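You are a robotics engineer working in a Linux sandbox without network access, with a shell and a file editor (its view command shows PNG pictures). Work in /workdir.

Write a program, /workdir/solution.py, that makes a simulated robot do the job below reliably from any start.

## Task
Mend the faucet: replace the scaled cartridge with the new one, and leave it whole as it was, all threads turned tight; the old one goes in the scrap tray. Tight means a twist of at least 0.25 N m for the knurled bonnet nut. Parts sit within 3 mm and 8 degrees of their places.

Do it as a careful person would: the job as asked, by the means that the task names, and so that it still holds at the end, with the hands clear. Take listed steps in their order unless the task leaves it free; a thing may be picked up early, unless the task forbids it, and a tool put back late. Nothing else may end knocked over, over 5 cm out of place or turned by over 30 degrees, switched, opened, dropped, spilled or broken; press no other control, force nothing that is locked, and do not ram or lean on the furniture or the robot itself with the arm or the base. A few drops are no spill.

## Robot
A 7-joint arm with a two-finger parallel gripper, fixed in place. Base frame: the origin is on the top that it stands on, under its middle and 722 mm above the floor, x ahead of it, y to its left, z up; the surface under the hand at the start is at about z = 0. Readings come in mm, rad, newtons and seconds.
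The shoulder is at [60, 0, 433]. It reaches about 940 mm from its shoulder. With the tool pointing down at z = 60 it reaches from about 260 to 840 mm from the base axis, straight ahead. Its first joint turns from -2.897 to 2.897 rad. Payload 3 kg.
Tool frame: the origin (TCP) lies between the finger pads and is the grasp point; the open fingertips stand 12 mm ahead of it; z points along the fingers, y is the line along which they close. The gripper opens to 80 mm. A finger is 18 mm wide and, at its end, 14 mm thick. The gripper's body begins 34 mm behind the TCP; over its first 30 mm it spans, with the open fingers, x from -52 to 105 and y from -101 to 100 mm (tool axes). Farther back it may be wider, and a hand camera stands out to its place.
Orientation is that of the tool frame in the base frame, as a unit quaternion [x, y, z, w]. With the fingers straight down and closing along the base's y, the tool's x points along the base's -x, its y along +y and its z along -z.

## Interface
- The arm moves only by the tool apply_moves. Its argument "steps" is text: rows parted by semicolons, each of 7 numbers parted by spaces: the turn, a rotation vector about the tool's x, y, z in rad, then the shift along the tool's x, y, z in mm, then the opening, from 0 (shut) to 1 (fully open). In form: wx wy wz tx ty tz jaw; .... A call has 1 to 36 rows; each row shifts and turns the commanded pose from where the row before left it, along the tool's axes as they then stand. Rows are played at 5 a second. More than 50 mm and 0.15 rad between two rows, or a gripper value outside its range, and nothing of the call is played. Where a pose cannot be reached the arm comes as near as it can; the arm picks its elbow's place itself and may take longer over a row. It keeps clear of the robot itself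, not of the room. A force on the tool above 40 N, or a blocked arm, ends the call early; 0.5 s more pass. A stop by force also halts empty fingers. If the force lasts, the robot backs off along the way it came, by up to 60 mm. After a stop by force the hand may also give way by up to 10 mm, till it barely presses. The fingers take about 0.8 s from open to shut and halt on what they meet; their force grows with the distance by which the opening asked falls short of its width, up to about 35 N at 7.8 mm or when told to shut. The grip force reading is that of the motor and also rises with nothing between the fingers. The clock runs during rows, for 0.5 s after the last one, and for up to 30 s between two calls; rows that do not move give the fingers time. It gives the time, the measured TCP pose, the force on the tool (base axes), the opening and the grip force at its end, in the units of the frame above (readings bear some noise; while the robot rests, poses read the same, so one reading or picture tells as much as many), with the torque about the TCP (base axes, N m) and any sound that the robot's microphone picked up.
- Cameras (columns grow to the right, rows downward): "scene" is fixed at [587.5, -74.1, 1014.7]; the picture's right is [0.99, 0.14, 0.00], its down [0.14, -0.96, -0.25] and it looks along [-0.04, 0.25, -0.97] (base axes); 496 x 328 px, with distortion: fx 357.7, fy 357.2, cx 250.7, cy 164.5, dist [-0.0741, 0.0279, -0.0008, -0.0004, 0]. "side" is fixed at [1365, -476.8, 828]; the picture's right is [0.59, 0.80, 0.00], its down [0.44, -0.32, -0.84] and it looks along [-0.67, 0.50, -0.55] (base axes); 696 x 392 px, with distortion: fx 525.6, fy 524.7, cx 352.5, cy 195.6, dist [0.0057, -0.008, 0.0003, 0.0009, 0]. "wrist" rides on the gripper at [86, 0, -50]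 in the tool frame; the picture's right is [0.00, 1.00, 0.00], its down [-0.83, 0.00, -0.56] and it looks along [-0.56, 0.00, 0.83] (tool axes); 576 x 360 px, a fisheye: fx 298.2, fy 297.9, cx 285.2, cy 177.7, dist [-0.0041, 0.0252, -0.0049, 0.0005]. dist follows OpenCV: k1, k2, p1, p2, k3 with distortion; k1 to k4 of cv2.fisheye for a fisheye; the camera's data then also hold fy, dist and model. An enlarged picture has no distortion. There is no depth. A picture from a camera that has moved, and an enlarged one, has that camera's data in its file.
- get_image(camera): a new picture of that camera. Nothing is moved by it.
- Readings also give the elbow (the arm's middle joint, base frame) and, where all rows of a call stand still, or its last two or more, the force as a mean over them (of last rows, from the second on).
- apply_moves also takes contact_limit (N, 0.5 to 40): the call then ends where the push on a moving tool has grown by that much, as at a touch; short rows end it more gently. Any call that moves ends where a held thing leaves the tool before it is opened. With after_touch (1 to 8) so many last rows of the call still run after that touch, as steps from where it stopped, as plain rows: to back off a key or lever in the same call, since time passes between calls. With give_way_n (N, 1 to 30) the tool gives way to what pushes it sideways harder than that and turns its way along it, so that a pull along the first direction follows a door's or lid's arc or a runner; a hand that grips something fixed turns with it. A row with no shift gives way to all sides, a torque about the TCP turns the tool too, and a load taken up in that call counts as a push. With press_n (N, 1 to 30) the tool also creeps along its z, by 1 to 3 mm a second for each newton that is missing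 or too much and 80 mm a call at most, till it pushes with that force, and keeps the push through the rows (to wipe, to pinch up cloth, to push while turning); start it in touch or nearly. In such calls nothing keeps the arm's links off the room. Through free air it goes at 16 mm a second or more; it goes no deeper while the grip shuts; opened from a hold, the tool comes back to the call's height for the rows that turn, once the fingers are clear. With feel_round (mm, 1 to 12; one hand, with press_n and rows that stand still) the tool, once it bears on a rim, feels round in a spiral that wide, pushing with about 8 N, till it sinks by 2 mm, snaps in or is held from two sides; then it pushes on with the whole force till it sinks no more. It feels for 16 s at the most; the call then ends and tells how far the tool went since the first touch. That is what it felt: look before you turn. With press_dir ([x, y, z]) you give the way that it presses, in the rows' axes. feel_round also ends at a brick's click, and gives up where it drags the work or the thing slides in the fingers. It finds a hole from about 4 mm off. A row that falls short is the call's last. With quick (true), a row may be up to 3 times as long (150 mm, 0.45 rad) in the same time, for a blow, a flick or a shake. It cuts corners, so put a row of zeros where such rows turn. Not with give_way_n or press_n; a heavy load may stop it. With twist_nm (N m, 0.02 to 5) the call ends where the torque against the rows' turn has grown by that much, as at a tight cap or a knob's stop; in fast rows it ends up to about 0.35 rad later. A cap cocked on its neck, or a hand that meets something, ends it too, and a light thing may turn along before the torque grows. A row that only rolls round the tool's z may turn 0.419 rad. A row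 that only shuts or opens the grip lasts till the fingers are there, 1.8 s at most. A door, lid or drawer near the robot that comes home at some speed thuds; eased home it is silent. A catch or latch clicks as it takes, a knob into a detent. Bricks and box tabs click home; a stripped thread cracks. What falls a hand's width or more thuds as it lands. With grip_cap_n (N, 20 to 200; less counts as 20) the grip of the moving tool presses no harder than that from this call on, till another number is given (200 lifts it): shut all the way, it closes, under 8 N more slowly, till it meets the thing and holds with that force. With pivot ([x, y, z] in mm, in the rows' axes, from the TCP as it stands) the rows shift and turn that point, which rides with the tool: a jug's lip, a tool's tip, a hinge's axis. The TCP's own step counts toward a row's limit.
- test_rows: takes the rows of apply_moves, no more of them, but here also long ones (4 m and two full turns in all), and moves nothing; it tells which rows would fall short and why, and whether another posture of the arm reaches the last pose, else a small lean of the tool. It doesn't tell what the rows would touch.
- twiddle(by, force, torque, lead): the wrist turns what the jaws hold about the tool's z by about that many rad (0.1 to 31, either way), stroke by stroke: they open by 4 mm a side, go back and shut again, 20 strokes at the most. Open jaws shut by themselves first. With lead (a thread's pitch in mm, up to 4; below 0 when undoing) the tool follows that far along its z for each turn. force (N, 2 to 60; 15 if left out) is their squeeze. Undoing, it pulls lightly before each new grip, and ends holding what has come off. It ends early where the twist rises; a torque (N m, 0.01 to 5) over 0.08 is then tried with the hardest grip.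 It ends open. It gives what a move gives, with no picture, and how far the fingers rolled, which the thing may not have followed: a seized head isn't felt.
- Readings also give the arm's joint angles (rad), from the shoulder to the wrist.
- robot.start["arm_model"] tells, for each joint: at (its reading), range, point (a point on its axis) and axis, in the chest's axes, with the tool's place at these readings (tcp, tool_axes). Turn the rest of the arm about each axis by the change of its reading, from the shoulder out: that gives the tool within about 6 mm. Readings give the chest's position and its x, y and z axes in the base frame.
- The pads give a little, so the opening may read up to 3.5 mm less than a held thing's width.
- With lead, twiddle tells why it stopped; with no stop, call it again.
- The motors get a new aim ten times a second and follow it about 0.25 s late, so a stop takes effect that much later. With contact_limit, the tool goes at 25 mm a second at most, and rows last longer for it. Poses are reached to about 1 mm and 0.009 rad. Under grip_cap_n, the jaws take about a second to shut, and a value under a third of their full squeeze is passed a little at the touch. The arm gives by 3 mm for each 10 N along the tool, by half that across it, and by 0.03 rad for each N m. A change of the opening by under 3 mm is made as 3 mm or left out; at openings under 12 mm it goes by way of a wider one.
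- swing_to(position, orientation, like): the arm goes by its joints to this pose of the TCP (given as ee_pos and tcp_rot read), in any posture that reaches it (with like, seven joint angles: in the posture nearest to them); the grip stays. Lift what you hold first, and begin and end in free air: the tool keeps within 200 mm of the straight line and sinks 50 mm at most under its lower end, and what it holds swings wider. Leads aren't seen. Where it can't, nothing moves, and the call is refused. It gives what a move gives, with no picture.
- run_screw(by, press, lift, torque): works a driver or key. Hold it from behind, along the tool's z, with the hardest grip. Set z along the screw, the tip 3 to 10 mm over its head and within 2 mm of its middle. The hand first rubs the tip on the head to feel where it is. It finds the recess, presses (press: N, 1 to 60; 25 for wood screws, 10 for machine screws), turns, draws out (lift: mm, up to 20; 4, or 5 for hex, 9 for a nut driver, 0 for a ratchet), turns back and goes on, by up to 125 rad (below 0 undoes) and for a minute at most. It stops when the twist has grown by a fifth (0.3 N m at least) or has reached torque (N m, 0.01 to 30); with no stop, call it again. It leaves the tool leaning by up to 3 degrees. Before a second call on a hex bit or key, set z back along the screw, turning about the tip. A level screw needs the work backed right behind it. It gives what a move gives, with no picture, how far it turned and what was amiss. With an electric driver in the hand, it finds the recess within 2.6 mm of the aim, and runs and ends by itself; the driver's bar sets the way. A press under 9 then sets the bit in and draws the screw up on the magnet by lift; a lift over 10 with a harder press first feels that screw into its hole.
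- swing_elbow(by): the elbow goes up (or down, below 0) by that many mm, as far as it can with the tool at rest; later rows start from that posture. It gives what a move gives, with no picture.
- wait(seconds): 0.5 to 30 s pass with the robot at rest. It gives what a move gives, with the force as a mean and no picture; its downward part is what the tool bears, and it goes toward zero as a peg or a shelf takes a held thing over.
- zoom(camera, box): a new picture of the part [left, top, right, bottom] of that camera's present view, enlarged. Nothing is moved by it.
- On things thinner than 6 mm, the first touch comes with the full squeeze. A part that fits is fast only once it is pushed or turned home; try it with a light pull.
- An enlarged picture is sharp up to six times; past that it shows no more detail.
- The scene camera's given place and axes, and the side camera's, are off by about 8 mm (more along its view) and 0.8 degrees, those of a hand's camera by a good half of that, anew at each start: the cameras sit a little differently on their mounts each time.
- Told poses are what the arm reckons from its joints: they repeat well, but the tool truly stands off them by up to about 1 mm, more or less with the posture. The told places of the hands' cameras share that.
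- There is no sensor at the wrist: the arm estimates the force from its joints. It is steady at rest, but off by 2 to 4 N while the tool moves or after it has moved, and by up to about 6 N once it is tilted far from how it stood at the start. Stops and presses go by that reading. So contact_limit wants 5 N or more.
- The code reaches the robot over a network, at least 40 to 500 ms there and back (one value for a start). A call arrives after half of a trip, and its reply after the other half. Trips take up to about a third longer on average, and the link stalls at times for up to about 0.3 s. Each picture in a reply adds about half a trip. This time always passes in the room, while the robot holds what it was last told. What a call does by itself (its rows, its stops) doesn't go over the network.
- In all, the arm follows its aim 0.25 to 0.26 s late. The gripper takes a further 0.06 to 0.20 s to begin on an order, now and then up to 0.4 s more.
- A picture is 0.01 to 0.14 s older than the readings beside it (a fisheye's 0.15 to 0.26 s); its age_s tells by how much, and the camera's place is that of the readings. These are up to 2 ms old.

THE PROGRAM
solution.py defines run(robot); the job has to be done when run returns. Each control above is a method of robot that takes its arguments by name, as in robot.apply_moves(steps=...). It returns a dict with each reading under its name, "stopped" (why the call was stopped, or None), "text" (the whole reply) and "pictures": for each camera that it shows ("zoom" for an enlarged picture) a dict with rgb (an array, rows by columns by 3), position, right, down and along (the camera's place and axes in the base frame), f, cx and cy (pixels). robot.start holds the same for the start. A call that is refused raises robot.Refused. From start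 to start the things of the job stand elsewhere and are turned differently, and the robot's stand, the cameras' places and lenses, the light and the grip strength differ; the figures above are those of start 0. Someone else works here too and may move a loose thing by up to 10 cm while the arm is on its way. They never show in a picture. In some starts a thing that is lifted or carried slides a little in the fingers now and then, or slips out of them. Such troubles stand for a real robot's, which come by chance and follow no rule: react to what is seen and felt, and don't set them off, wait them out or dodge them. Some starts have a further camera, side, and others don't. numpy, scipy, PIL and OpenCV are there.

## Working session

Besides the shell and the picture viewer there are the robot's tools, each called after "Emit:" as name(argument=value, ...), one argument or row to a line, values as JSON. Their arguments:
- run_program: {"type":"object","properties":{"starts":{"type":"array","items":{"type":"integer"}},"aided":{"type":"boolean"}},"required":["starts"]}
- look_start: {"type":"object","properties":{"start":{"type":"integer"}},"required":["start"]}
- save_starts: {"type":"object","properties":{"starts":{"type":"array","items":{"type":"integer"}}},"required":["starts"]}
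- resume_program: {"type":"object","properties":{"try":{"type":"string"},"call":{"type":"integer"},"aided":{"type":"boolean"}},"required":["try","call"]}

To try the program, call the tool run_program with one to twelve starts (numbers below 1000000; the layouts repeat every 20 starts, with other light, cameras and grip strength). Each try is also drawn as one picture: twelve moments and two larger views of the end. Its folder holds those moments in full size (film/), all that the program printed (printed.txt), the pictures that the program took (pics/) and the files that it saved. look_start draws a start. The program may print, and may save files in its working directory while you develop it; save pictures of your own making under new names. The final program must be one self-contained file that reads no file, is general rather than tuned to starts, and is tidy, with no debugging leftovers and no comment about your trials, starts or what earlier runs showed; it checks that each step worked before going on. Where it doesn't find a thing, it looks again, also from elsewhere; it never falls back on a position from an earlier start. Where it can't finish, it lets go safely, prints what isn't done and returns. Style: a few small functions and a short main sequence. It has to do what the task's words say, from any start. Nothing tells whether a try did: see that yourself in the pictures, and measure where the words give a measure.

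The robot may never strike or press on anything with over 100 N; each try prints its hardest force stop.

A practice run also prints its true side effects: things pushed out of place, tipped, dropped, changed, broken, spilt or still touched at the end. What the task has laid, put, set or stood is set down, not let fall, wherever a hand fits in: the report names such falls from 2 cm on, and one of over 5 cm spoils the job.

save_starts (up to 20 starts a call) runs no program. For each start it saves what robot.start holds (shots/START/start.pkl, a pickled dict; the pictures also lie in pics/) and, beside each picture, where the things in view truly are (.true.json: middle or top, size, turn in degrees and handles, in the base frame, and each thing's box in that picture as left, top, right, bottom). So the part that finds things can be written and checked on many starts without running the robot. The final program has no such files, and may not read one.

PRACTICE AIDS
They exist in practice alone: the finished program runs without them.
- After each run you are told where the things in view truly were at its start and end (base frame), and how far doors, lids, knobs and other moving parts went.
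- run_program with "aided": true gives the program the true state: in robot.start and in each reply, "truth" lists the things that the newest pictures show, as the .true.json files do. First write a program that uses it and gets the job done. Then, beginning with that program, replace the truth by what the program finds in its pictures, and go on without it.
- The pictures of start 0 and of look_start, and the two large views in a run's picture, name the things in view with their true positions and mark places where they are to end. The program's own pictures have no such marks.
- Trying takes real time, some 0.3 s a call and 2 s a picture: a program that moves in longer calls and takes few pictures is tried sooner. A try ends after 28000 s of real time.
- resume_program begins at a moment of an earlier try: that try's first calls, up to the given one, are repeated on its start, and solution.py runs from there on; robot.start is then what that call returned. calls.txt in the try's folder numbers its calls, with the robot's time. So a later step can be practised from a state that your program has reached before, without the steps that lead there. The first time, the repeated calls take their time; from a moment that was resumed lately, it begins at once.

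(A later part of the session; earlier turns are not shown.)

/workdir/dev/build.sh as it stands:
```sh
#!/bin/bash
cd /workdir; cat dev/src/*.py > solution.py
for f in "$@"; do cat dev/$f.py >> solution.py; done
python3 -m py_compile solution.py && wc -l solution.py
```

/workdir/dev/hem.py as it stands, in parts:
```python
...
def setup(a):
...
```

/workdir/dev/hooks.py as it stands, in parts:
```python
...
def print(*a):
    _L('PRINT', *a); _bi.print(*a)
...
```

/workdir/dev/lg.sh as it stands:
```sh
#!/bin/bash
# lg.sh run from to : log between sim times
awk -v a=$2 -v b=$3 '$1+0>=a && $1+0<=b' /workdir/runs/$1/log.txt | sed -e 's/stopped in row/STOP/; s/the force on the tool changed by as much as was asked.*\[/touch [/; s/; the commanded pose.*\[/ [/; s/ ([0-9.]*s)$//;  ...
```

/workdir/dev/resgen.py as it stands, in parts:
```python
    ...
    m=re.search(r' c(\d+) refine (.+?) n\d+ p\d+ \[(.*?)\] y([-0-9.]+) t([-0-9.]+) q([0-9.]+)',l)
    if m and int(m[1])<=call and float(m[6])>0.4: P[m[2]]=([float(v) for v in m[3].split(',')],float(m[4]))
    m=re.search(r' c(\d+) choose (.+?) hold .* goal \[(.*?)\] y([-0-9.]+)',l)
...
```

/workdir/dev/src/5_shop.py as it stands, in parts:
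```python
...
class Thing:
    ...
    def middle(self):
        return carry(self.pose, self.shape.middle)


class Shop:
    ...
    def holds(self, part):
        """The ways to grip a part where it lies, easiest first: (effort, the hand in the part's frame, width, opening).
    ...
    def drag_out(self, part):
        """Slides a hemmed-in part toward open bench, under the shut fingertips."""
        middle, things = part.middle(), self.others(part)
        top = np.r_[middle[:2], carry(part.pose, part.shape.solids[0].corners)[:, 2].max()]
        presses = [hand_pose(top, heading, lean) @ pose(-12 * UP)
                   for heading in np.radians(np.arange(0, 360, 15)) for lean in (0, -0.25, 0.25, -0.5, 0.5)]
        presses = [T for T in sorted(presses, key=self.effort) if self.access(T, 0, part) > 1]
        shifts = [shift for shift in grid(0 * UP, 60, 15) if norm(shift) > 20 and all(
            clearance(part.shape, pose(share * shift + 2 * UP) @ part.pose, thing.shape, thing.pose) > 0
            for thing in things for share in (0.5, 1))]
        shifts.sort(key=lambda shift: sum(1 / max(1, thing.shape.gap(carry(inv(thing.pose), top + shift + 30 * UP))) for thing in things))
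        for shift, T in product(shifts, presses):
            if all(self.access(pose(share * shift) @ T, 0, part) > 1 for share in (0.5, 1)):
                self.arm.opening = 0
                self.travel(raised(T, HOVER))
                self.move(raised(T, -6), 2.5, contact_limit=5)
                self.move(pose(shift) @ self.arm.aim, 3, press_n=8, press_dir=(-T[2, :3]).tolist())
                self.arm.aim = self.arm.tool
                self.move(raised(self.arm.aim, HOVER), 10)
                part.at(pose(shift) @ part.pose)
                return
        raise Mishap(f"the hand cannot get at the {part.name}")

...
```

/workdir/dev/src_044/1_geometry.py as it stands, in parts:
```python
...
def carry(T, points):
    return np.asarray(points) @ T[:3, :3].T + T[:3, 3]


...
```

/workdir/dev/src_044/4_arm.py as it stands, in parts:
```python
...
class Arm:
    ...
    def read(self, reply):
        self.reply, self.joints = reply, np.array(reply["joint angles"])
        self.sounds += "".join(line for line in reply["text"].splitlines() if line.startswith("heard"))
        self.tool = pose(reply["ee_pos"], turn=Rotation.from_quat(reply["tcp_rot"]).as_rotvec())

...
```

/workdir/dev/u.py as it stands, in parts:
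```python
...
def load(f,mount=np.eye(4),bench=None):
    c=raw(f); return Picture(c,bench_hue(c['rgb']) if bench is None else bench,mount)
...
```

Emit:
resume_program(
  try="055_start99",
  call=194,
)

```text
start 99: the program ran to its end; ended at 1908 s after 711 calls; force stops 2, the hardest at 40 N; side effects: none; picture: runs/058_start99/film.png
truly, at the start (base frame, mm): new cartridge middle [193.0, 472.0, 32.0], turned 73.0 degrees; knurled bonnet nut middle [258.0, 421.0, 93.0], turned 45.0 degrees; faucet lever middle [281.0, 397.0, 129.0], turned 45.0 degrees; scrap tray top [463.0, 598.0, 4.0], turned 45.0 degrees
truly, at the end (base frame, mm): new cartridge middle [498.0, 450.0, 32.0], turned 0.0 degrees; knurled bonnet nut middle [108.0, 330.0, 10.0], turned 45.0 degrees; faucet lever middle [417.0, 208.0, 18.0], turned 15.0 degrees; scaled cartridge middle [463.0, 597.0, 36.0], turned 59.0 degrees; scrap tray top [463.0, 598.0, 4.0], turned 45.0 degrees; scrap tray middle [463.0, 598.0, 14.0], turned 45.0 degrees; valve box middle [689.0, 527.0, 25.0], turned 55.0 degrees; faucet leaflet middle [126.0, 639.0, 133.0], turned 52.0 degrees
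Mishap: the new cartridge does not lie fit for a grip.
Mishap: the new cartridge has been moved.
Mishap: the new cartridge does not lie fit for a grip.
Mishap: the new cartridge does not lie fit for a grip.
Mishap: the new cartridge does not lie fit for a grip.
Mishap: the new cartridge does not lie fit for a grip.
Mishap: the new cartridge does not lie fit for a grip.
Mishap: the new cartridge does not lie fit for a grip.
Mishap: the new cartridge does not lie fit for a grip.
Mishap: the new cartridge does not lie fit for a grip.
Stopped, as the new cartridge does not lie fit for a grip. Not done: fit the new cartridge; screw the bonnet nut tight; press the lever on.
```

```bash
cd /workdir; dev/lg.sh 058_start99 400 2000 185 | grep "n6 p2\|choose.*hold\|PRINT\|press_n" | sed 's/new cartridge//' | head -22; echo ...;  dev/lg.sh 058_start99 1750 2000 185 | grep "n6 p2\|choose.*hold\|PRINT\|press_n" | sed 's/new cartridge//' | tail -9
```

```text
 419.4 c7 refine  n6 p2 [215.8, 514.9, 17.4] y167.1 t88.9 q0.62
 436.4 c11   > {'press_n': 8} [222.0, 550.2, 46.9] h-30 l-0 w0.0 F [1.5, 1.2, 0.4] T [-0.06, -0.03, 0.05] STOP 16: the force on the tool passed its limit at 40 N (the readings are from 
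 444.9 c18 refine  n6 p2 [239.2, 546.9, 19.1] y-140.2 t92.7 q0.66
 460.9 c22   > {'press_n': 8} [233.1, 559.8, 46.8] h-60 l-0 w0.0 F [0.9, 0.1, 1.6] T [-0.15, 0.1, 0.25] STOP 7: the force on the tool passed its limit at 40 N (the readings are from aft
 469.8 c29 refine  n6 p2 [247.9, 556.9, 16.9] y-171.3 t91.9 q0.62
 469.8 c29 choose  hold [-1.7, 2.0, 16.5] h130 l-120 hand [231.8, 558.3, 20.6] h-4 l-28 goal [498.1, 434.5, 19.9] y139.5 t95.0 by [498.1, 451.2, 21.1] h-90 l-25
 511.2 c49 refine  n6 p2 [496.7, 431.3, 16.9] y134.5 t89.3 q0.74
 511.2 c49 choose  hold [-5.6, 5.5, 47.5] h136 l-60 hand [496.8, 478.7, 25.3] h-90 l29 goal [500.2, 447.1, 4.2] y164.4 t15.0 by [497.8, 451.2, 52.1] h-60 l-45
 545.4 c62 PRINT Mishap: the  does not lie fit for a grip.
 555.3 c69 refine  n6 p2 [497.4, 449.4, -0.2] y165.7 t0.3 q0.76
 555.3 c69 choose  hold [-0.0, -0.0, 46.0] h-180 l0 hand [497.5, 449.4, 45.9] h-14 l-0 goal [498.1, 450.7, -0.3] y90.0 t0.0 by [498.1, 450.7, 45.7] h-90 l0
 572.2 c74 PRINT Mishap: the  has been moved.
 579.5 c80 refine  n6 p2 [422.1, 475.9, 0.0] y-68.7 t1.6 q0.57
 579.5 c80 choose  hold [-0.0, -0.0, 46.0] h-180 l0 hand [422.6, 475.7, 46.3] h-15 l-0 goal [498.1, 450.7, -0.3] y90.0 t0.0 by [498.1, 450.7, 45.7] h-90 l0
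 625.6 c100 refine  n6 p2 [497.8, 450.5, -0.2] y91.2 t0.5 q0.77
 625.6 c100 choose  hold [0.0, -0.0, 46.0] h-120 l0 hand [498.0, 450.7, 46.1] h-29 l-0 goal [498.1, 450.7, -0.3] y30.0 t0.0 by [498.1, 450.7, 45.7] h-90 l0
 665.4 c118 refine  n6 p2 [496.8, 449.5, 0.3] y29.1 t0.2 q0.80
 665.4 c118 choose  hold [0.0, -0.0, 46.0] h-90 l0 hand [496.9, 449.4, 46.3] h-61 l-0 goal [498.1, 450.7, -0.3] y0.0 t0.0 by [498.1, 450.7, 45.7] h-90 l0
 705.1 c137 refine  n6 p2 [497.8, 451.3, 0.3] y-0.2 t0.6 q0.80
 705.1 c137 choose  hold [0.0, -0.0, 46.0] h-90 l0 hand [497.9, 451.0, 46.3] h-90 l0 goal [498.1, 450.7, -0.3] y0.0 t0.0 by [498.1, 450.7, 45.7] h-90 l0
 740.4 c151 PRINT Mishap: the  does not lie fit for a grip.
 746.8 c157 refine  n6 p2 [497.5, 450.6, 0.2] y0.3 t0.5 q0.78
...
1785.0 c656 refine  n6 p2 [497.3, 451.2, 0.2] y-0.0 t0.8 q0.78
1785.0 c656 choose  hold [0.0, -0.0, 46.0] h-90 l0 hand [497.6, 450.9, 46.2] h-90 l0 goal [498.1, 450.7, -0.3] y0.0 t0.0 by [498.1, 450.7, 45.7] h-90 l0
1827.5 c676 refine  n6 p2 [497.9, 450.5, 0.1] y0.1 t0.5 q0.79
1827.5 c676 choose  hold [0.0, -0.0, 46.0] h-90 l0 hand [498.1, 450.4, 46.1] h-90 l-0 goal [498.1, 450.7, -0.3] y0.0 t0.0 by [498.1, 450.7, 45.7] h-90 l0
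1869.8 c696 refine  n6 p2 [496.7, 451.7, -0.1] y0.1 t0.6 q0.78
1869.8 c696 choose  hold [0.0, -0.0, 46.0] h-90 l0 hand [496.9, 451.5, 45.9] h-90 l0 goal [498.1, 450.7, -0.3] y0.0 t0.0 by [498.1, 450.7, 45.7] h-90 l0
1905.5 c710 PRINT Mishap: the  does not lie fit for a grip.
1905.5 c710 PRINT Stopped, as the  does not lie fit for a grip. Not done: fit the new cartridge; screw the bonnet nut tight; press the lever on.
```

```bash
cd /workdir; python3 dev/resgen.py 055_start99 194 4; grep "choose new" runs/055_start99/log.txt | head -3 | cut -c1-220
```

```text
{'leaflet': ([126.1, 637.9, -3.4], 51.3), 'carton': ([692.8, 527.0, -2.5], 52.5), 'new cartridge': ([215.7, 515.1, 16.5], -131.6), 'lever': ([257.9, 420.9, 111.5], 44.7), 'bonnet nut': ([257.9, 421.0, 83.9], 30.1), 'scrap tray': ([461.5, 596.6, -0.2], 45.0), 'scaled cartridge': ([461.9, 597.0, 5.1], 59.4)}
 358.7 c164 choose new cartridge hold [0.0, -0.0, 46.0] h-150 l0 hand [190.8, 472.3, 46.0] h-77 l-0 goal [258.1, 420.7, 66.6] y45.1 t0.1 by [258.1, 420.7, 112.6] h-105 l0 (0.9s)
 412.4 c194 choose new cartridge None (2.6s)
 412.4 c194 choose new cartridge None (2.7s)
```

```bash
cd /workdir; sed -i "s/if m and int(m\[1\])<=call and float/if m and ' n1 p1 ' not in l and int(m[1])<=call and float/" dev/resgen.py; sed -i 's/press_n=8,/press_n=6,/' dev/src/5_shop.py; python3 dev/resgen.py 055_start99 194 4; dev/build.sh hooks res
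```

```text
{'leaflet': ([126.1, 637.9, -3.4], 51.3), 'carton': ([692.8, 527.0, -2.5], 52.5), 'new cartridge': ([215.7, 515.1, 16.5], -131.6), 'lever': ([408.1, 240.7, 0.0], 15.0), 'bonnet nut': ([108.1, 330.7, 0.1], 30.0), 'scrap tray': ([461.5, 596.6, -0.2], 45.0), 'scaled cartridge': ([461.9, 597.0, 5.1], 59.4)}
1339 solution.py
```

Emit:
resume_program(
  try="055_start99",
  call=194,
)

```text
start 99: the program ran to its end; ended at 910 s after 258 calls; force stops 0; side effects: none; picture: runs/059_start99/film.png
truly, at the start (base frame, mm): new cartridge middle [193.0, 472.0, 32.0], turned 73.0 degrees; knurled bonnet nut middle [258.0, 421.0, 93.0], turned 45.0 degrees; faucet lever middle [281.0, 397.0, 129.0], turned 45.0 degrees; scrap tray top [463.0, 598.0, 4.0], turned 45.0 degrees
truly, at the end (base frame, mm): new cartridge middle [259.0, 420.0, 98.0], turned 45.0 degrees; knurled bonnet nut middle [258.0, 421.0, 93.0], turned 173.0 degrees; faucet lever middle [281.0, 397.0, 129.0], turned 44.0 degrees; scaled cartridge middle [463.0, 597.0, 36.0], turned 59.0 degrees; scrap tray top [463.0, 598.0, 4.0], turned 45.0 degrees; faucet leaflet middle [127.0, 638.0, 133.0], turned 52.0 degrees
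Mishap: the new cartridge slipped in the fingers.
Mishap: the bonnet nut has been moved.
Mishap: the bonnet nut slipped in the fingers.
The faucet is mended.
```

```bash
cd /workdir; cat > dev/hem2.py <<'EOF'
exec(open('/workdir/dev/hem.py').read().split("if __name__")[0])
def drag(a):
    shop,part,hit=setup(a); loc=np.round(carry(inv(shop.faucet.pose),part.middle())).tolist(); shop.travel=lambda *a,**k:None; shop.move=lambda *a,**k:None; t=time.process_time(); out=[]
    for k in range(3):
        p=part.middle()
        try: shop.drag_out(part)
        except Mishap: out.append('none'); break
        out.append(int(norm(part.middle()-p)))
        if next(shop.holds(part),None): out.append('ok'); break
    return a,hit,loc,out,round(time.process_time()-t)
if __name__=='__main__':
    R=[e[0] for e in pickle.load(open('/workdir/dev/hem.pkl','rb')) if not e[2]]
    for r in Pool(2).imap(drag,R): print(*r[0][1:3],*r[1:],flush=True)
EOF
OMP_NUM_THREADS=1 timeout 550 python3 dev/hem2.py
```

```text
Traceback (most recent call last):
  File "/workdir/dev/hem2.py", line 1, in <module>
    exec(open('/workdir/dev/hem.py').read().split("if __name__")[0])
    ~~~~^^^^^^^^^^^^^^^^^^^^^^^^^^^^^^^^^^^^^^^^^^^^^^^^^^^^^^^^^^^^
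  File "<string>", line 1
    exec(open('/workdir/dev/bench.py').read().split("
                                                    ^
SyntaxError: unterminated string literal (detected at line 1)
```

```bash
cd /workdir; sed -i '1s/.*/exec(open("\/workdir\/dev\/hem.py").read().rsplit("if __name__",1)[0])/' dev/hem2.py; OMP_NUM_THREADS=1 timeout 550 python3 dev/hem2.py
```

```text
lever up faucet [-15.0, 77.0, 20.0] [60, 'ok'] 1
lever up faucet [-12.0, -60.0, 33.0] ['none'] 0
lever up faucet [-26.0, 49.0, 33.0] ['none'] 1
lever up faucet [5.0, 77.0, 20.0] [54, 'ok'] 1
lever up faucet [-31.0, -49.0, 33.0] [60, 'ok'] 1
lever up leaflet [28.0, 130.0, 33.0] [42, 54, 54, 'ok'] 26
lever up leaflet [52.0, 202.0, 20.0] [54, 'ok'] 1
lever up leaflet [105.0, 80.0, 20.0] [60, 'ok'] 1
lever side faucet [37.0, -31.0, 35.0] [54, 'ok'] 1
lever side faucet [-55.0, 64.0, 22.0] [60, 54, 'ok'] 4
lever side faucet [-26.0, 49.0, 35.0] [45, 54, 60, 'ok'] 9
lever side faucet [-47.0, -24.0, 35.0] [60, 'ok'] 1
lever side leaflet [-24.0, 74.0, 22.0] ['none'] 0
lever down faucet [43.0, -29.0, 22.0] [59, 'ok'] 1
lever down faucet [-37.0, -39.0, 22.0] [60, 'ok'] 1
lever down faucet [-25.0, 46.0, 22.0] [54, 'ok'] 1
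nut up faucet [45.0, 35.0, 23.0] [54, 'ok'] 0
nut up faucet [-2.0, -56.0, 23.0] ['none'] 0
nut up faucet [27.0, -51.0, 23.0] [60, 'ok'] 0
nut up faucet [-21.0, -52.0, 23.0] ['none'] 0
nut side leaflet [1.0, 86.0, 27.0] ['none'] 0
nut side faucet [34.0, -84.0, 40.0] [60, 'ok'] 1
nut side leaflet [69.0, 206.0, 27.0] [60, 'ok'] 1
nut side faucet [31.0, -48.0, 40.0] [54, 'ok'] 1
nut side leaflet [81.0, 93.0, 40.0] [47, 'ok'] 1
nut down faucet [45.0, 35.0, 23.0] [54, 'ok'] 0
nut down faucet [-2.0, -56.0, 23.0] ['none'] 0
nut down faucet [27.0, -51.0, 23.0] [60, 'ok'] 1
nut down faucet [-21.0, -52.0, 23.0] ['none'] 0
new up leaflet [-2.0, 81.0, 16.0] ['none'] 0
new side leaflet [82.0, 83.0, 17.0] [30, 'ok'] 1
new side leaflet [-77.0, 88.0, 17.0] [47, 54, 'ok'] 3
new side leaflet [64.0, 198.0, 20.0] [60, 'ok'] 1
new side leaflet [-146.0, 159.0, 17.0] [54, 'ok'] 0
new side leaflet [80.0, 72.0, 33.0] [54, 'ok'] 0
```

```bash
cd /workdir; cp -r dev/src dev/src_060; dev/build.sh hooks drops
```

```text
1348 solution.py
```

Emit:
run_program(
  starts=[103,104,105,106,107,108,109,110,119,122,126,139],
)

```text
start 103: the program ran to its end; ended at 1029 s after 422 calls; force stops 0; side effects: none; picture: runs/060_start103/film.png
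truly, at the start (base frame, mm): new cartridge middle [736.0, 389.0, 32.0], turned -111.0 degrees; knurled bonnet nut middle [590.0, 216.0, 93.0], turned -135.0 degrees; faucet lever middle [567.0, 239.0, 129.0], turned -135.0 degrees; scrap tray top [385.0, 39.0, 4.0], turned -135.0 degrees; scrap tray middle [385.0, 39.0, 14.0], turned -135.0 degrees; faucet leaflet middle [723.0, 75.0, 133.0], turned -133.0 degrees
truly, at the end (base frame, mm): new cartridge middle [590.0, 216.0, 98.0], turned -136.0 degrees; knurled bonnet nut middle [590.0, 216.0, 93.0], turned -70.0 degrees; faucet lever middle [567.0, 239.0, 129.0], turned -136.0 degrees; scaled cartridge middle [393.0, 45.0, 36.0], turned 91.0 degrees; scrap tray top [385.0, 39.0, 4.0], turned -135.0 degrees; faucet leaflet middle [723.0, 75.0, 133.0], turned -133.0 degrees; scrap tray middle [385.0, 39.0, 14.0], turned -135.0 degrees
Mishap: the lever slipped in the fingers.
Mishap: the scaled cartridge slipped in the fingers.
Mishap: the scaled cartridge slipped in the fingers.
Mishap: the scaled cartridge slipped in the fingers.
Mishap: the new cartridge slipped in the fingers.
The faucet is mended.

start 104: the program ran to its end; ended at 702 s after 354 calls; force stops 0; side effects: none; picture: runs/060_start104/film.png
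truly, at the start (base frame, mm): new cartridge middle [212.0, 376.0, 32.0], turned 61.0 degrees; knurled bonnet nut middle [329.0, 421.0, 93.0], turned 45.0 degrees; faucet lever middle [352.0, 398.0, 129.0], turned 45.0 degrees; scrap tray top [534.0, 598.0, 4.0], turned 45.0 degrees; faucet leaflet middle [140.0, 570.0, 133.0], turned 49.0 degrees
truly, at the end (base frame, mm): new cartridge middle [330.0, 420.0, 98.0], turned 45.0 degrees; knurled bonnet nut middle [329.0, 421.0, 93.0], turned 171.0 degrees; faucet lever middle [352.0, 398.0, 129.0], turned 46.0 degrees; scaled cartridge middle [535.0, 598.0, 36.0], turned 0.0 degrees; scrap tray top [534.0, 598.0, 4.0], turned 45.0 degrees; faucet leaflet middle [140.0, 570.0, 133.0], turned 49.0 degrees
Mishap: the lever slipped in the fingers.
Mishap: the bonnet nut slipped in the fingers.
The faucet is mended.

start 105: the program ran to its end; ended at 833 s after 408 calls; force stops 1, the hardest at 40 N; side effects: none; picture: runs/060_start105/film.png
truly, at the start (base frame, mm): new cartridge middle [583.0, -289.0, 32.0], turned 70.0 degrees; knurled bonnet nut middle [463.0, -201.0, 93.0], turned 135.0 degrees; faucet lever middle [487.0, -178.0, 129.0], turned 135.0 degrees; scrap tray top [286.0, 4.0, 4.0], turned 135.0 degrees; faucet leaflet middle [348.0, -481.0, 133.0], turned 132.0 degrees
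truly, at the end (base frame, mm): new cartridge middle [464.0, -200.0, 98.0], turned 138.0 degrees; knurled bonnet nut middle [463.0, -201.0, 93.0], turned 139.0 degrees; faucet lever middle [487.0, -178.0, 129.0], turned 135.0 degrees; scaled cartridge middle [285.0, 3.0, 36.0], turned -91.0 degrees; scrap tray top [286.0, 4.0, 4.0], turned 135.0 degrees; faucet leaflet middle [348.0, -481.0, 133.0], turned 132.0 degrees
Mishap: the scaled cartridge slipped in the fingers.
Mishap: the bonnet nut has been moved.
Mishap: the bonnet nut slipped in the fingers.
Mishap: the bonnet nut is nowhere to be seen.
The faucet is mended.

start 106: the program ran to its end; ended at 734 s after 339 calls; force stops 0; side effects: none; picture: runs/060_start106/film.png
truly, at the start (base frame, mm): new cartridge middle [397.0, 195.0, 32.0], turned 62.0 degrees; knurled bonnet nut middle [329.0, 421.0, 93.0], turned 45.0 degrees; faucet lever middle [352.0, 397.0, 129.0], turned 45.0 degrees; scrap tray top [534.0, 598.0, 4.0], turned 45.0 degrees; faucet leaflet middle [81.0, 572.0, 133.0], turned 59.0 degrees
truly, at the end (base frame, mm): new cartridge middle [330.0, 419.0, 98.0], turned 44.0 degrees; knurled bonnet nut middle [329.0, 421.0, 93.0], turned -159.0 degrees; faucet lever middle [352.0, 397.0, 129.0], turned 44.0 degrees; scaled cartridge middle [534.0, 599.0, 36.0], turned 0.0 degrees; scrap tray top [534.0, 599.0, 4.0], turned 45.0 degrees; faucet leaflet middle [81.0, 572.0, 133.0], turned 59.0 degrees
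Mishap: the lever slipped in the fingers.
Mishap: the bonnet nut slipped in the fingers.
Mishap: the bonnet nut slipped in the fingers.
The faucet is mended.

start 107: the program ran to its end; ended at 625 s after 343 calls; force stops 1, the hardest at 40 N; side effects: none; picture: runs/060_start107/film.png
truly, at the start (base frame, mm): new cartridge middle [401.0, 276.0, 32.0], turned -6.0 degrees; knurled bonnet nut middle [329.0, 421.0, 93.0], turned 45.0 degrees; faucet lever middle [352.0, 398.0, 129.0], turned 45.0 degrees; scrap tray top [534.0, 598.0, 4.0], turned 45.0 degrees; faucet leaflet middle [88.0, 558.0, 133.0], turned 51.0 degrees
truly, at the end (base frame, mm): new cartridge middle [330.0, 420.0, 98.0], turned 47.0 degrees; knurled bonnet nut middle [329.0, 421.0, 93.0], turned 113.0 degrees; faucet lever middle [352.0, 398.0, 129.0], turned 46.0 degrees; scaled cartridge middle [534.0, 597.0, 36.0], turned 28.0 degrees; scrap tray top [534.0, 598.0, 4.0], turned 45.0 degrees; faucet leaflet middle [88.0, 558.0, 133.0], turned 51.0 degrees
Mishap: the scaled cartridge slipped in the fingers.
Mishap: the scaled cartridge slipped in the fingers.
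Mishap: the bonnet nut slipped in the fingers.
The faucet is mended.

start 108: the program ran to its end; ended at 628 s after 296 calls; force stops 0; side effects: none; picture: runs/060_start108/film.png
truly, at the start (base frame, mm): new cartridge middle [722.0, 193.0, 32.0], turned -31.0 degrees; knurled bonnet nut middle [570.0, 135.0, 93.0], turned -180.0 degrees; faucet lever middle [570.0, 168.0, 129.0], turned 180.0 degrees; scrap tray top [300.0, 155.0, 4.0], turned 180.0 degrees; faucet leaflet middle [521.0, -71.0, 133.0], turned -176.0 degrees; scrap tray middle [300.0, 155.0, 14.0], turned 180.0 degrees
truly, at the end (base frame, mm): new cartridge middle [570.0, 136.0, 98.0], turned -179.0 degrees; knurled bonnet nut middle [570.0, 135.0, 93.0], turned -80.0 degrees; faucet lever middle [569.0, 168.0, 129.0], turned -179.0 degrees; scaled cartridge middle [297.0, 155.0, 36.0], turned -89.0 degrees; scrap tray top [300.0, 155.0, 4.0], turned 180.0 degrees; faucet leaflet middle [521.0, -71.0, 133.0], turned -176.0 degrees
The faucet is mended.

start 109: the program ran to its end; ended at 791 s after 404 calls; force stops 1, the hardest at 40 N; side effects: none; picture: runs/060_start109/film.png
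truly, at the start (base frame, mm): new cartridge middle [295.0, 376.0, 32.0], turned -174.0 degrees; knurled bonnet nut middle [329.0, 492.0, 93.0], turned 45.0 degrees; faucet lever middle [352.0, 468.0, 129.0], turned 45.0 degrees; scrap tray top [534.0, 668.0, 4.0], turned 45.0 degrees; faucet leaflet middle [102.0, 542.0, 133.0], turned 60.0 degrees
truly, at the end (base frame, mm): new cartridge middle [330.0, 491.0, 98.0], turned 45.0 degrees; knurled bonnet nut middle [329.0, 492.0, 93.0], turned 50.0 degrees; faucet lever middle [352.0, 468.0, 129.0], turned 45.0 degrees; scaled cartridge middle [532.0, 669.0, 36.0], turned 0.0 degrees; scrap tray top [534.0, 668.0, 4.0], turned 45.0 degrees; faucet leaflet middle [102.0, 542.0, 133.0], turned 60.0 degrees
Mishap: the lever slipped in the fingers.
Mishap: the new cartridge slipped in the fingers.
Mishap: the new cartridge slipped in the fingers.
Mishap: the new cartridge slipped in the fingers.
The faucet is mended.

start 110: the program ran to its end; ended at 641 s after 355 calls; force stops 1, the hardest at 40 N; side effects: none; picture: runs/060_start110/film.png
truly, at the start (base frame, mm): new cartridge middle [705.0, 153.0, 32.0], turned -93.0 degrees; knurled bonnet nut middle [570.0, 235.0, 93.0], turned -180.0 degrees; faucet lever middle [570.0, 268.0, 129.0], turned 180.0 degrees; scrap tray top [300.0, 255.0, 4.0], turned 180.0 degrees; scrap tray middle [300.0, 255.0, 14.0], turned 180.0 degrees; faucet leaflet middle [433.0, -75.0, 133.0], turned -162.0 degrees
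truly, at the end (base frame, mm): new cartridge middle [570.0, 237.0, 98.0], turned 179.0 degrees; knurled bonnet nut middle [570.0, 235.0, 93.0], turned -115.0 degrees; faucet lever middle [570.0, 268.0, 129.0], turned 179.0 degrees; scaled cartridge middle [301.0, 253.0, 36.0], turned 0.0 degrees; scrap tray top [300.0, 255.0, 4.0], turned -180.0 degrees; faucet leaflet middle [433.0, -75.0, 133.0], turned -162.0 degrees
Mishap: the lever slipped in the fingers.
Mishap: the scaled cartridge slipped in the fingers.
Mishap: the scaled cartridge slipped in the fingers.
Mishap: the bonnet nut slipped in the fingers.
The faucet is mended.

start 119: the program ran to its end; ended at 1215 s after 514 calls; force stops 0; side effects: none; picture: runs/060_start119/film.png
truly, at the start (base frame, mm): new cartridge middle [193.0, 472.0, 32.0], turned 73.0 degrees; knurled bonnet nut middle [258.0, 421.0, 93.0], turned 45.0 degrees; faucet lever middle [281.0, 397.0, 129.0], turned 45.0 degrees; scrap tray top [463.0, 598.0, 4.0], turned 45.0 degrees
truly, at the end (base frame, mm): new cartridge middle [259.0, 420.0, 98.0], turned 45.0 degrees; knurled bonnet nut middle [258.0, 421.0, 93.0], turned 110.0 degrees; faucet lever middle [281.0, 397.0, 129.0], turned 44.0 degrees; scaled cartridge middle [463.0, 594.0, 36.0], turned -5.0 degrees; scrap tray top [463.0, 598.0, 4.0], turned 45.0 degrees; faucet leaflet middle [127.0, 638.0, 133.0], turned 52.0 degrees
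Mishap: the lever slipped in the fingers.
Mishap: the new cartridge has been moved.
Mishap: the new cartridge slipped in the fingers.
Mishap: the bonnet nut slipped in the fingers.
Mishap: the lever slipped in the fingers.
The faucet is mended.

start 122: the program ran to its end; ended at 1088 s after 508 calls; force stops 0; side effects: none; picture: runs/060_start122/film.png
truly, at the start (base frame, mm): new cartridge middle [168.0, 541.0, 32.0], turned 116.0 degrees; knurled bonnet nut middle [258.0, 491.0, 93.0], turned 45.0 degrees; faucet lever middle [281.0, 468.0, 129.0], turned 45.0 degrees; scrap tray top [463.0, 668.0, 4.0], turned 45.0 degrees; faucet leaflet middle [75.0, 724.0, 133.0], turned 33.0 degrees
truly, at the end (base frame, mm): new cartridge middle [259.0, 491.0, 98.0], turned 46.0 degrees; knurled bonnet nut middle [258.0, 491.0, 93.0], turned -67.0 degrees; faucet lever middle [281.0, 468.0, 129.0], turned 45.0 degrees; scaled cartridge middle [464.0, 669.0, 36.0], turned 1.0 degrees; scrap tray top [463.0, 668.0, 4.0], turned 45.0 degrees; faucet leaflet middle [75.0, 725.0, 133.0], turned 33.0 degrees
Mishap: the bonnet nut slipped in the fingers.
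Mishap: the new cartridge slipped in the fingers.
Mishap: the bonnet nut slipped in the fingers.
Mishap: the lever slipped in the fingers.
The faucet is mended.

start 126: the program ran to its end; ended at 690 s after 332 calls; force stops 0; side effects: none; picture: runs/060_start126/film.png
truly, at the start (base frame, mm): new cartridge middle [397.0, 195.0, 32.0], turned 62.0 degrees; knurled bonnet nut middle [329.0, 421.0, 93.0], turned 45.0 degrees; faucet lever middle [352.0, 398.0, 129.0], turned 45.0 degrees; scrap tray top [534.0, 598.0, 4.0], turned 45.0 degrees; faucet leaflet middle [81.0, 572.0, 133.0], turned 59.0 degrees
truly, at the end (base frame, mm): new cartridge middle [330.0, 419.0, 98.0], turned 43.0 degrees; knurled bonnet nut middle [329.0, 421.0, 93.0], turned 51.0 degrees; faucet lever middle [351.0, 397.0, 129.0], turned 43.0 degrees; scaled cartridge middle [533.0, 597.0, 36.0], turned 1.0 degrees; scrap tray top [534.0, 598.0, 4.0], turned 45.0 degrees; faucet leaflet middle [81.0, 572.0, 133.0], turned 59.0 degrees
Mishap: the lever slipped in the fingers.
Mishap: the bonnet nut slipped in the fingers.
Mishap: the bonnet nut slipped in the fingers.
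The faucet is mended.

start 139: the program ran to its end; ended at 1863 s after 714 calls; force stops 0; side effects: none; picture: runs/060_start139/film.png
truly, at the start (base frame, mm): new cartridge middle [193.0, 472.0, 32.0], turned 73.0 degrees; knurled bonnet nut middle [258.0, 421.0, 93.0], turned 45.0 degrees; faucet lever middle [281.0, 397.0, 129.0], turned 45.0 degrees; scrap tray top [463.0, 598.0, 4.0], turned 45.0 degrees; faucet leaflet middle [127.0, 638.0, 133.0], turned 52.0 degrees
truly, at the end (base frame, mm): new cartridge middle [193.0, 472.0, 32.0], turned 73.0 degrees; knurled bonnet nut middle [-503.0, 354.0, 26.0], turned 9.0 degrees; faucet lever middle [468.0, 273.0, 14.0], turned 178.0 degrees; scaled cartridge middle [259.0, 420.0, 98.0], turned 45.0 degrees; scrap tray top [463.0, 598.0, 4.0], turned 45.0 degrees; scrap tray middle [463.0, 598.0, 14.0], turned 45.0 degrees; valve box middle [689.0, 527.0, 25.0], turned 55.0 degrees
Mishap: the lever slipped in the fingers.
Mishap: the bonnet nut slipped in the fingers.
Mishap: the bonnet nut is nowhere to be seen.
Mishap: the bonnet nut is nowhere to be seen.
Mishap: the bonnet nut is nowhere to be seen.
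Mishap: the bonnet nut is nowhere to be seen.
Mishap: the bonnet nut is nowhere to be seen.
Mishap: the bonnet nut is nowhere to be seen.
Mishap: the bonnet nut is nowhere to be seen.
Mishap: the bonnet nut is nowhere to be seen.
Mishap: the bonnet nut is nowhere to be seen.
Stopped, as the bonnet nut is nowhere to be seen. Not done: take the bonnet nut off; put the scaled cartridge in the tray; fit the new cartridge; screw the bonnet nut tight; press the lever on.
```

```bash
cd /workdir; dev/build.sh; python3 - <<'EOF'
import ast,re,collections
s=open('solution.py').read(); t=ast.parse(s)
names=collections.Counter(re.findall(r'[A-Za-z_]\w*',s))
defs=set()
for n in ast.walk(t):
    if isinstance(n,(ast.FunctionDef,ast.ClassDef)): defs.add(n.name)
    if isinstance(n,ast.Name) and isinstance(n.ctx,ast.Store): defs.add(n.id)
    if isinstance(n,ast.Attribute) and isinstance(n.ctx,ast.Store): defs.add(n.attr)
    if isinstance(n,ast.alias): defs.add(n.asname or n.name)
print('unused',[d for d in defs if names[d]<2])
for f in ast.walk(t):
    if isinstance(f,ast.FunctionDef):
        st={n.id for n in ast.walk(f) if isinstance(n,ast.Name) and isinstance(n.ctx,ast.Store)}|{a.arg for a in f.args.args}
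        ld={n.id for n in ast.walk(f) if isinstance(n,ast.Name) and isinstance(n.ctx,ast.Load)}
        u=st-ld-{'_','self'}
        if u: print(f.name,u)
        if f.end_lineno-f.lineno>22: print('long',f.name,f.end_lineno-f.lineno+1)
print(collections.Counter(len(l)//5*5 for l in s.splitlines() if len(l)>120))
for i,l in enumerate(s.splitlines()):
    if len(l)>130: print(i+1,len(l),l.strip()[:60])
EOF
grep -h "passed its limit" runs/060*/log.txt runs/055*/log.txt | cut -c1-130
```

```text
1267 solution.py
unused ['run']
long fit 26
long calibrate 29
long inspect 27
Counter({120: 22, 125: 15, 130: 6, 135: 5})
362 131 if len(poses) < count and all(norm(carry(T, shape.cloud) - c
666 132 return [(other.shape, other.pose) for other in self.others(t
685 137 levels = ((0, plate > -10), (13, (plate < 0) & (body > 12)),
706 136 return sum((picture.agrees(part.shape, T, seen[part.shape.co
770 139 return min(gap, *(self.room(P, opening, *but) for P in (T @ 
836 138 shifts.sort(key=lambda shift: sum(1 / max(1, thing.shape.gap
868 135 bare = np.any([(sample(p.colours, p.project(around)) == WOOD
1017 132 grips = [raised(shop.faucet.pose, NUT_SEAT + NUT_GRIP) @ han
1161 134 if away > 2 or not -5 < height - seat < play or tilt_of(part
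 657.4 c323   > {'contact_limit': 10} [464.2, -200.8, 110.5] h-165 l9 w51.9 F [-1.0, -1.9, -0.3] T [0.31, -0.09, 0.04] stopped in 
 453.8 c259   > {'press_n': 10, 'feel_round': 3, 'press_dir': [0.17931114428874956, 0.007868696498560146, 0.9837609451229872]} [32
  85.8 c36   > {} [327.6, 493.0, 125.2] h-60 l-0 w42.6 F [-0.2, 1.2, 0.7] T [0.08, -0.12, 0.05] stopped in row 2: the force on the
 392.6 c215   > {'contact_limit': 10} [569.3, 235.7, 111.4] h178 l-0 w22.6 F [0.5, -0.2, 0.7] T [-0.09, -0.07, 0.04] stopped in ro
```

```bash
cd /workdir/dev/src; awk 'length>124 {print FILENAME":"FNR": "$0}' *.py
```

```text
3_vision.py:159:         if len(poses) < count and all(norm(carry(T, shape.cloud) - carry(B, shape.cloud), axis=1).max() > 4 * step for B in poses):
4_arm.py:103:             self.read(self.robot.swing_to(position=goal[:3, 3].tolist(), like=list(self.joints if posture is None else posture),
5_shop.py:14:     (pose(14 * UP, turn=ENDWISE), 28, 2), (pose((0, -45, 25), turn=CROSSWISE), 17, 2), (pose((0, -45, 25), turn=ENDWISE), 9, 2)]
5_shop.py:15: NUT_GRIPS = [(pose(9.5 * UP), 52, 12)] + [(pose(yaw=yaw) @ pose((17, 0, 9.5), turn=ENDWISE), 19, 2) for yaw in TWELFTHS[::3]]
5_shop.py:106:                                  if self.room(raised(T, z - T[2, 3]), opening, loaded=loaded) > MARGIN), T[2, 3]) for T in way])
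5_shop.py:172:         return [(other.shape, other.pose) for other in self.others(thing)] + [s for s in picture.screens if s[0] is not thing.shape]
5_shop.py:179:             views = [(picture, screens) for picture, screens in views if picture.outline(thing.shape, start, screens)[3] > 0.25]
5_shop.py:186:         """Searches pictures for a thing within a radius of a centre: on the bench, or on the faucet's plate, spout or top."""
5_shop.py:191:             levels = ((0, plate > -10), (13, (plate < 0) & (body > 12)), (60, (spout < 0) & (body > 9)), (85, body < 0), (105, body < 0))
5_shop.py:198:         """Searches two close pictures together for a part that leans or is caught somehow, anywhere along a line of sight."""
5_shop.py:212:             return sum((picture.agrees(part.shape, T, seen[part.shape.colours[seen] == RED]) - 0.3).sum() for picture, seen in outlines)
5_shop.py:230:         pictures += filter(None, [self.look(thing.middle(), 140 + 1.5 * size, [winding - 1.6, winding + 1.6], size, at=thing)])
5_shop.py:231:         T, quality = self.refine(thing, starts + [pose(depth * ray / norm(ray)) @ T for depth in (0, -7, 7, -15, 15)], pictures)
5_shop.py:276:         return min(gap, *(self.room(P, opening, *but) for P in (T @ pose(-HOVER / 2 * UP), hover, raised(T, HOVER / 2), raised(T, HOVER))))
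5_shop.py:285:         ways = [(0.1 * rank + 0.15 * (1 + G[1, 0]) + 0.5 * (part is self.lever and abs(G[0, 1]) > 0.99), G, part.pose @ G, width)
5_shop.py:342:         shifts.sort(key=lambda shift: sum(1 / max(1, thing.shape.gap(carry(inv(thing.pose), top + shift + 30 * UP))) for thing in things))
5_shop.py:362:                 askew = 3 * tilt_of(T) + 2 * topples(part.shape, T) + 4 * abs(T[2, 1]) * (part is self.lever and tilt_of(T) > 0.6)
5_shop.py:364:                     yield from ((effort + askew, pose(place, heading) @ T) for effort, place in spots for heading in TWELFTHS)
5_shop.py:371:             gap = min(thing.shape.gap(carry(inv(thing.pose), place + 10 * UP)) - 3 * thing.slack for thing in self.others(part))
5_shop.py:374:                 bare = np.any([(sample(p.colours, p.project(around)) == WOOD) & p.shows(p.project(around)) for p in self.overviews], 0)
6_job.py:18:         yield Picture(shop.robot.get_image(camera="scene")["pictures"]["scene"], shop.bench["scene"]), shop.arm.shoulder, 850
6_job.py:53:             miss = ((picture.project(carry(nudged(level, x[:6]), points), nudged(picture.told, x[6:])) - edges) * normals).sum(1)
6_job.py:101:     grips = [raised(shop.faucet.pose, NUT_SEAT + NUT_GRIP) @ hand_pose(0 * UP, yaw_of(inv(shop.faucet.pose) @ shop.nut.pose) + spin)
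6_job.py:104:     way = [start @ pose((np.sign(angle) + LEAD * turn / 2 / np.pi) * UP, turn) for turn in np.linspace(0, angle, 12 * pace + 1)]
6_job.py:195:     held, quality = shop.refine(part, [raised(expected, -slide) for slide in (0, 4, 8)], [picture], (1, 1, 4, 0.02, 0.02, 0.1), 3)
6_job.py:245:     if away > 2 or not -5 < height - seat < play or tilt_of(part.pose) > 0.07 or abs(yaw_of(inv(shop.faucet.pose) @ part.pose)) > yaw:
```

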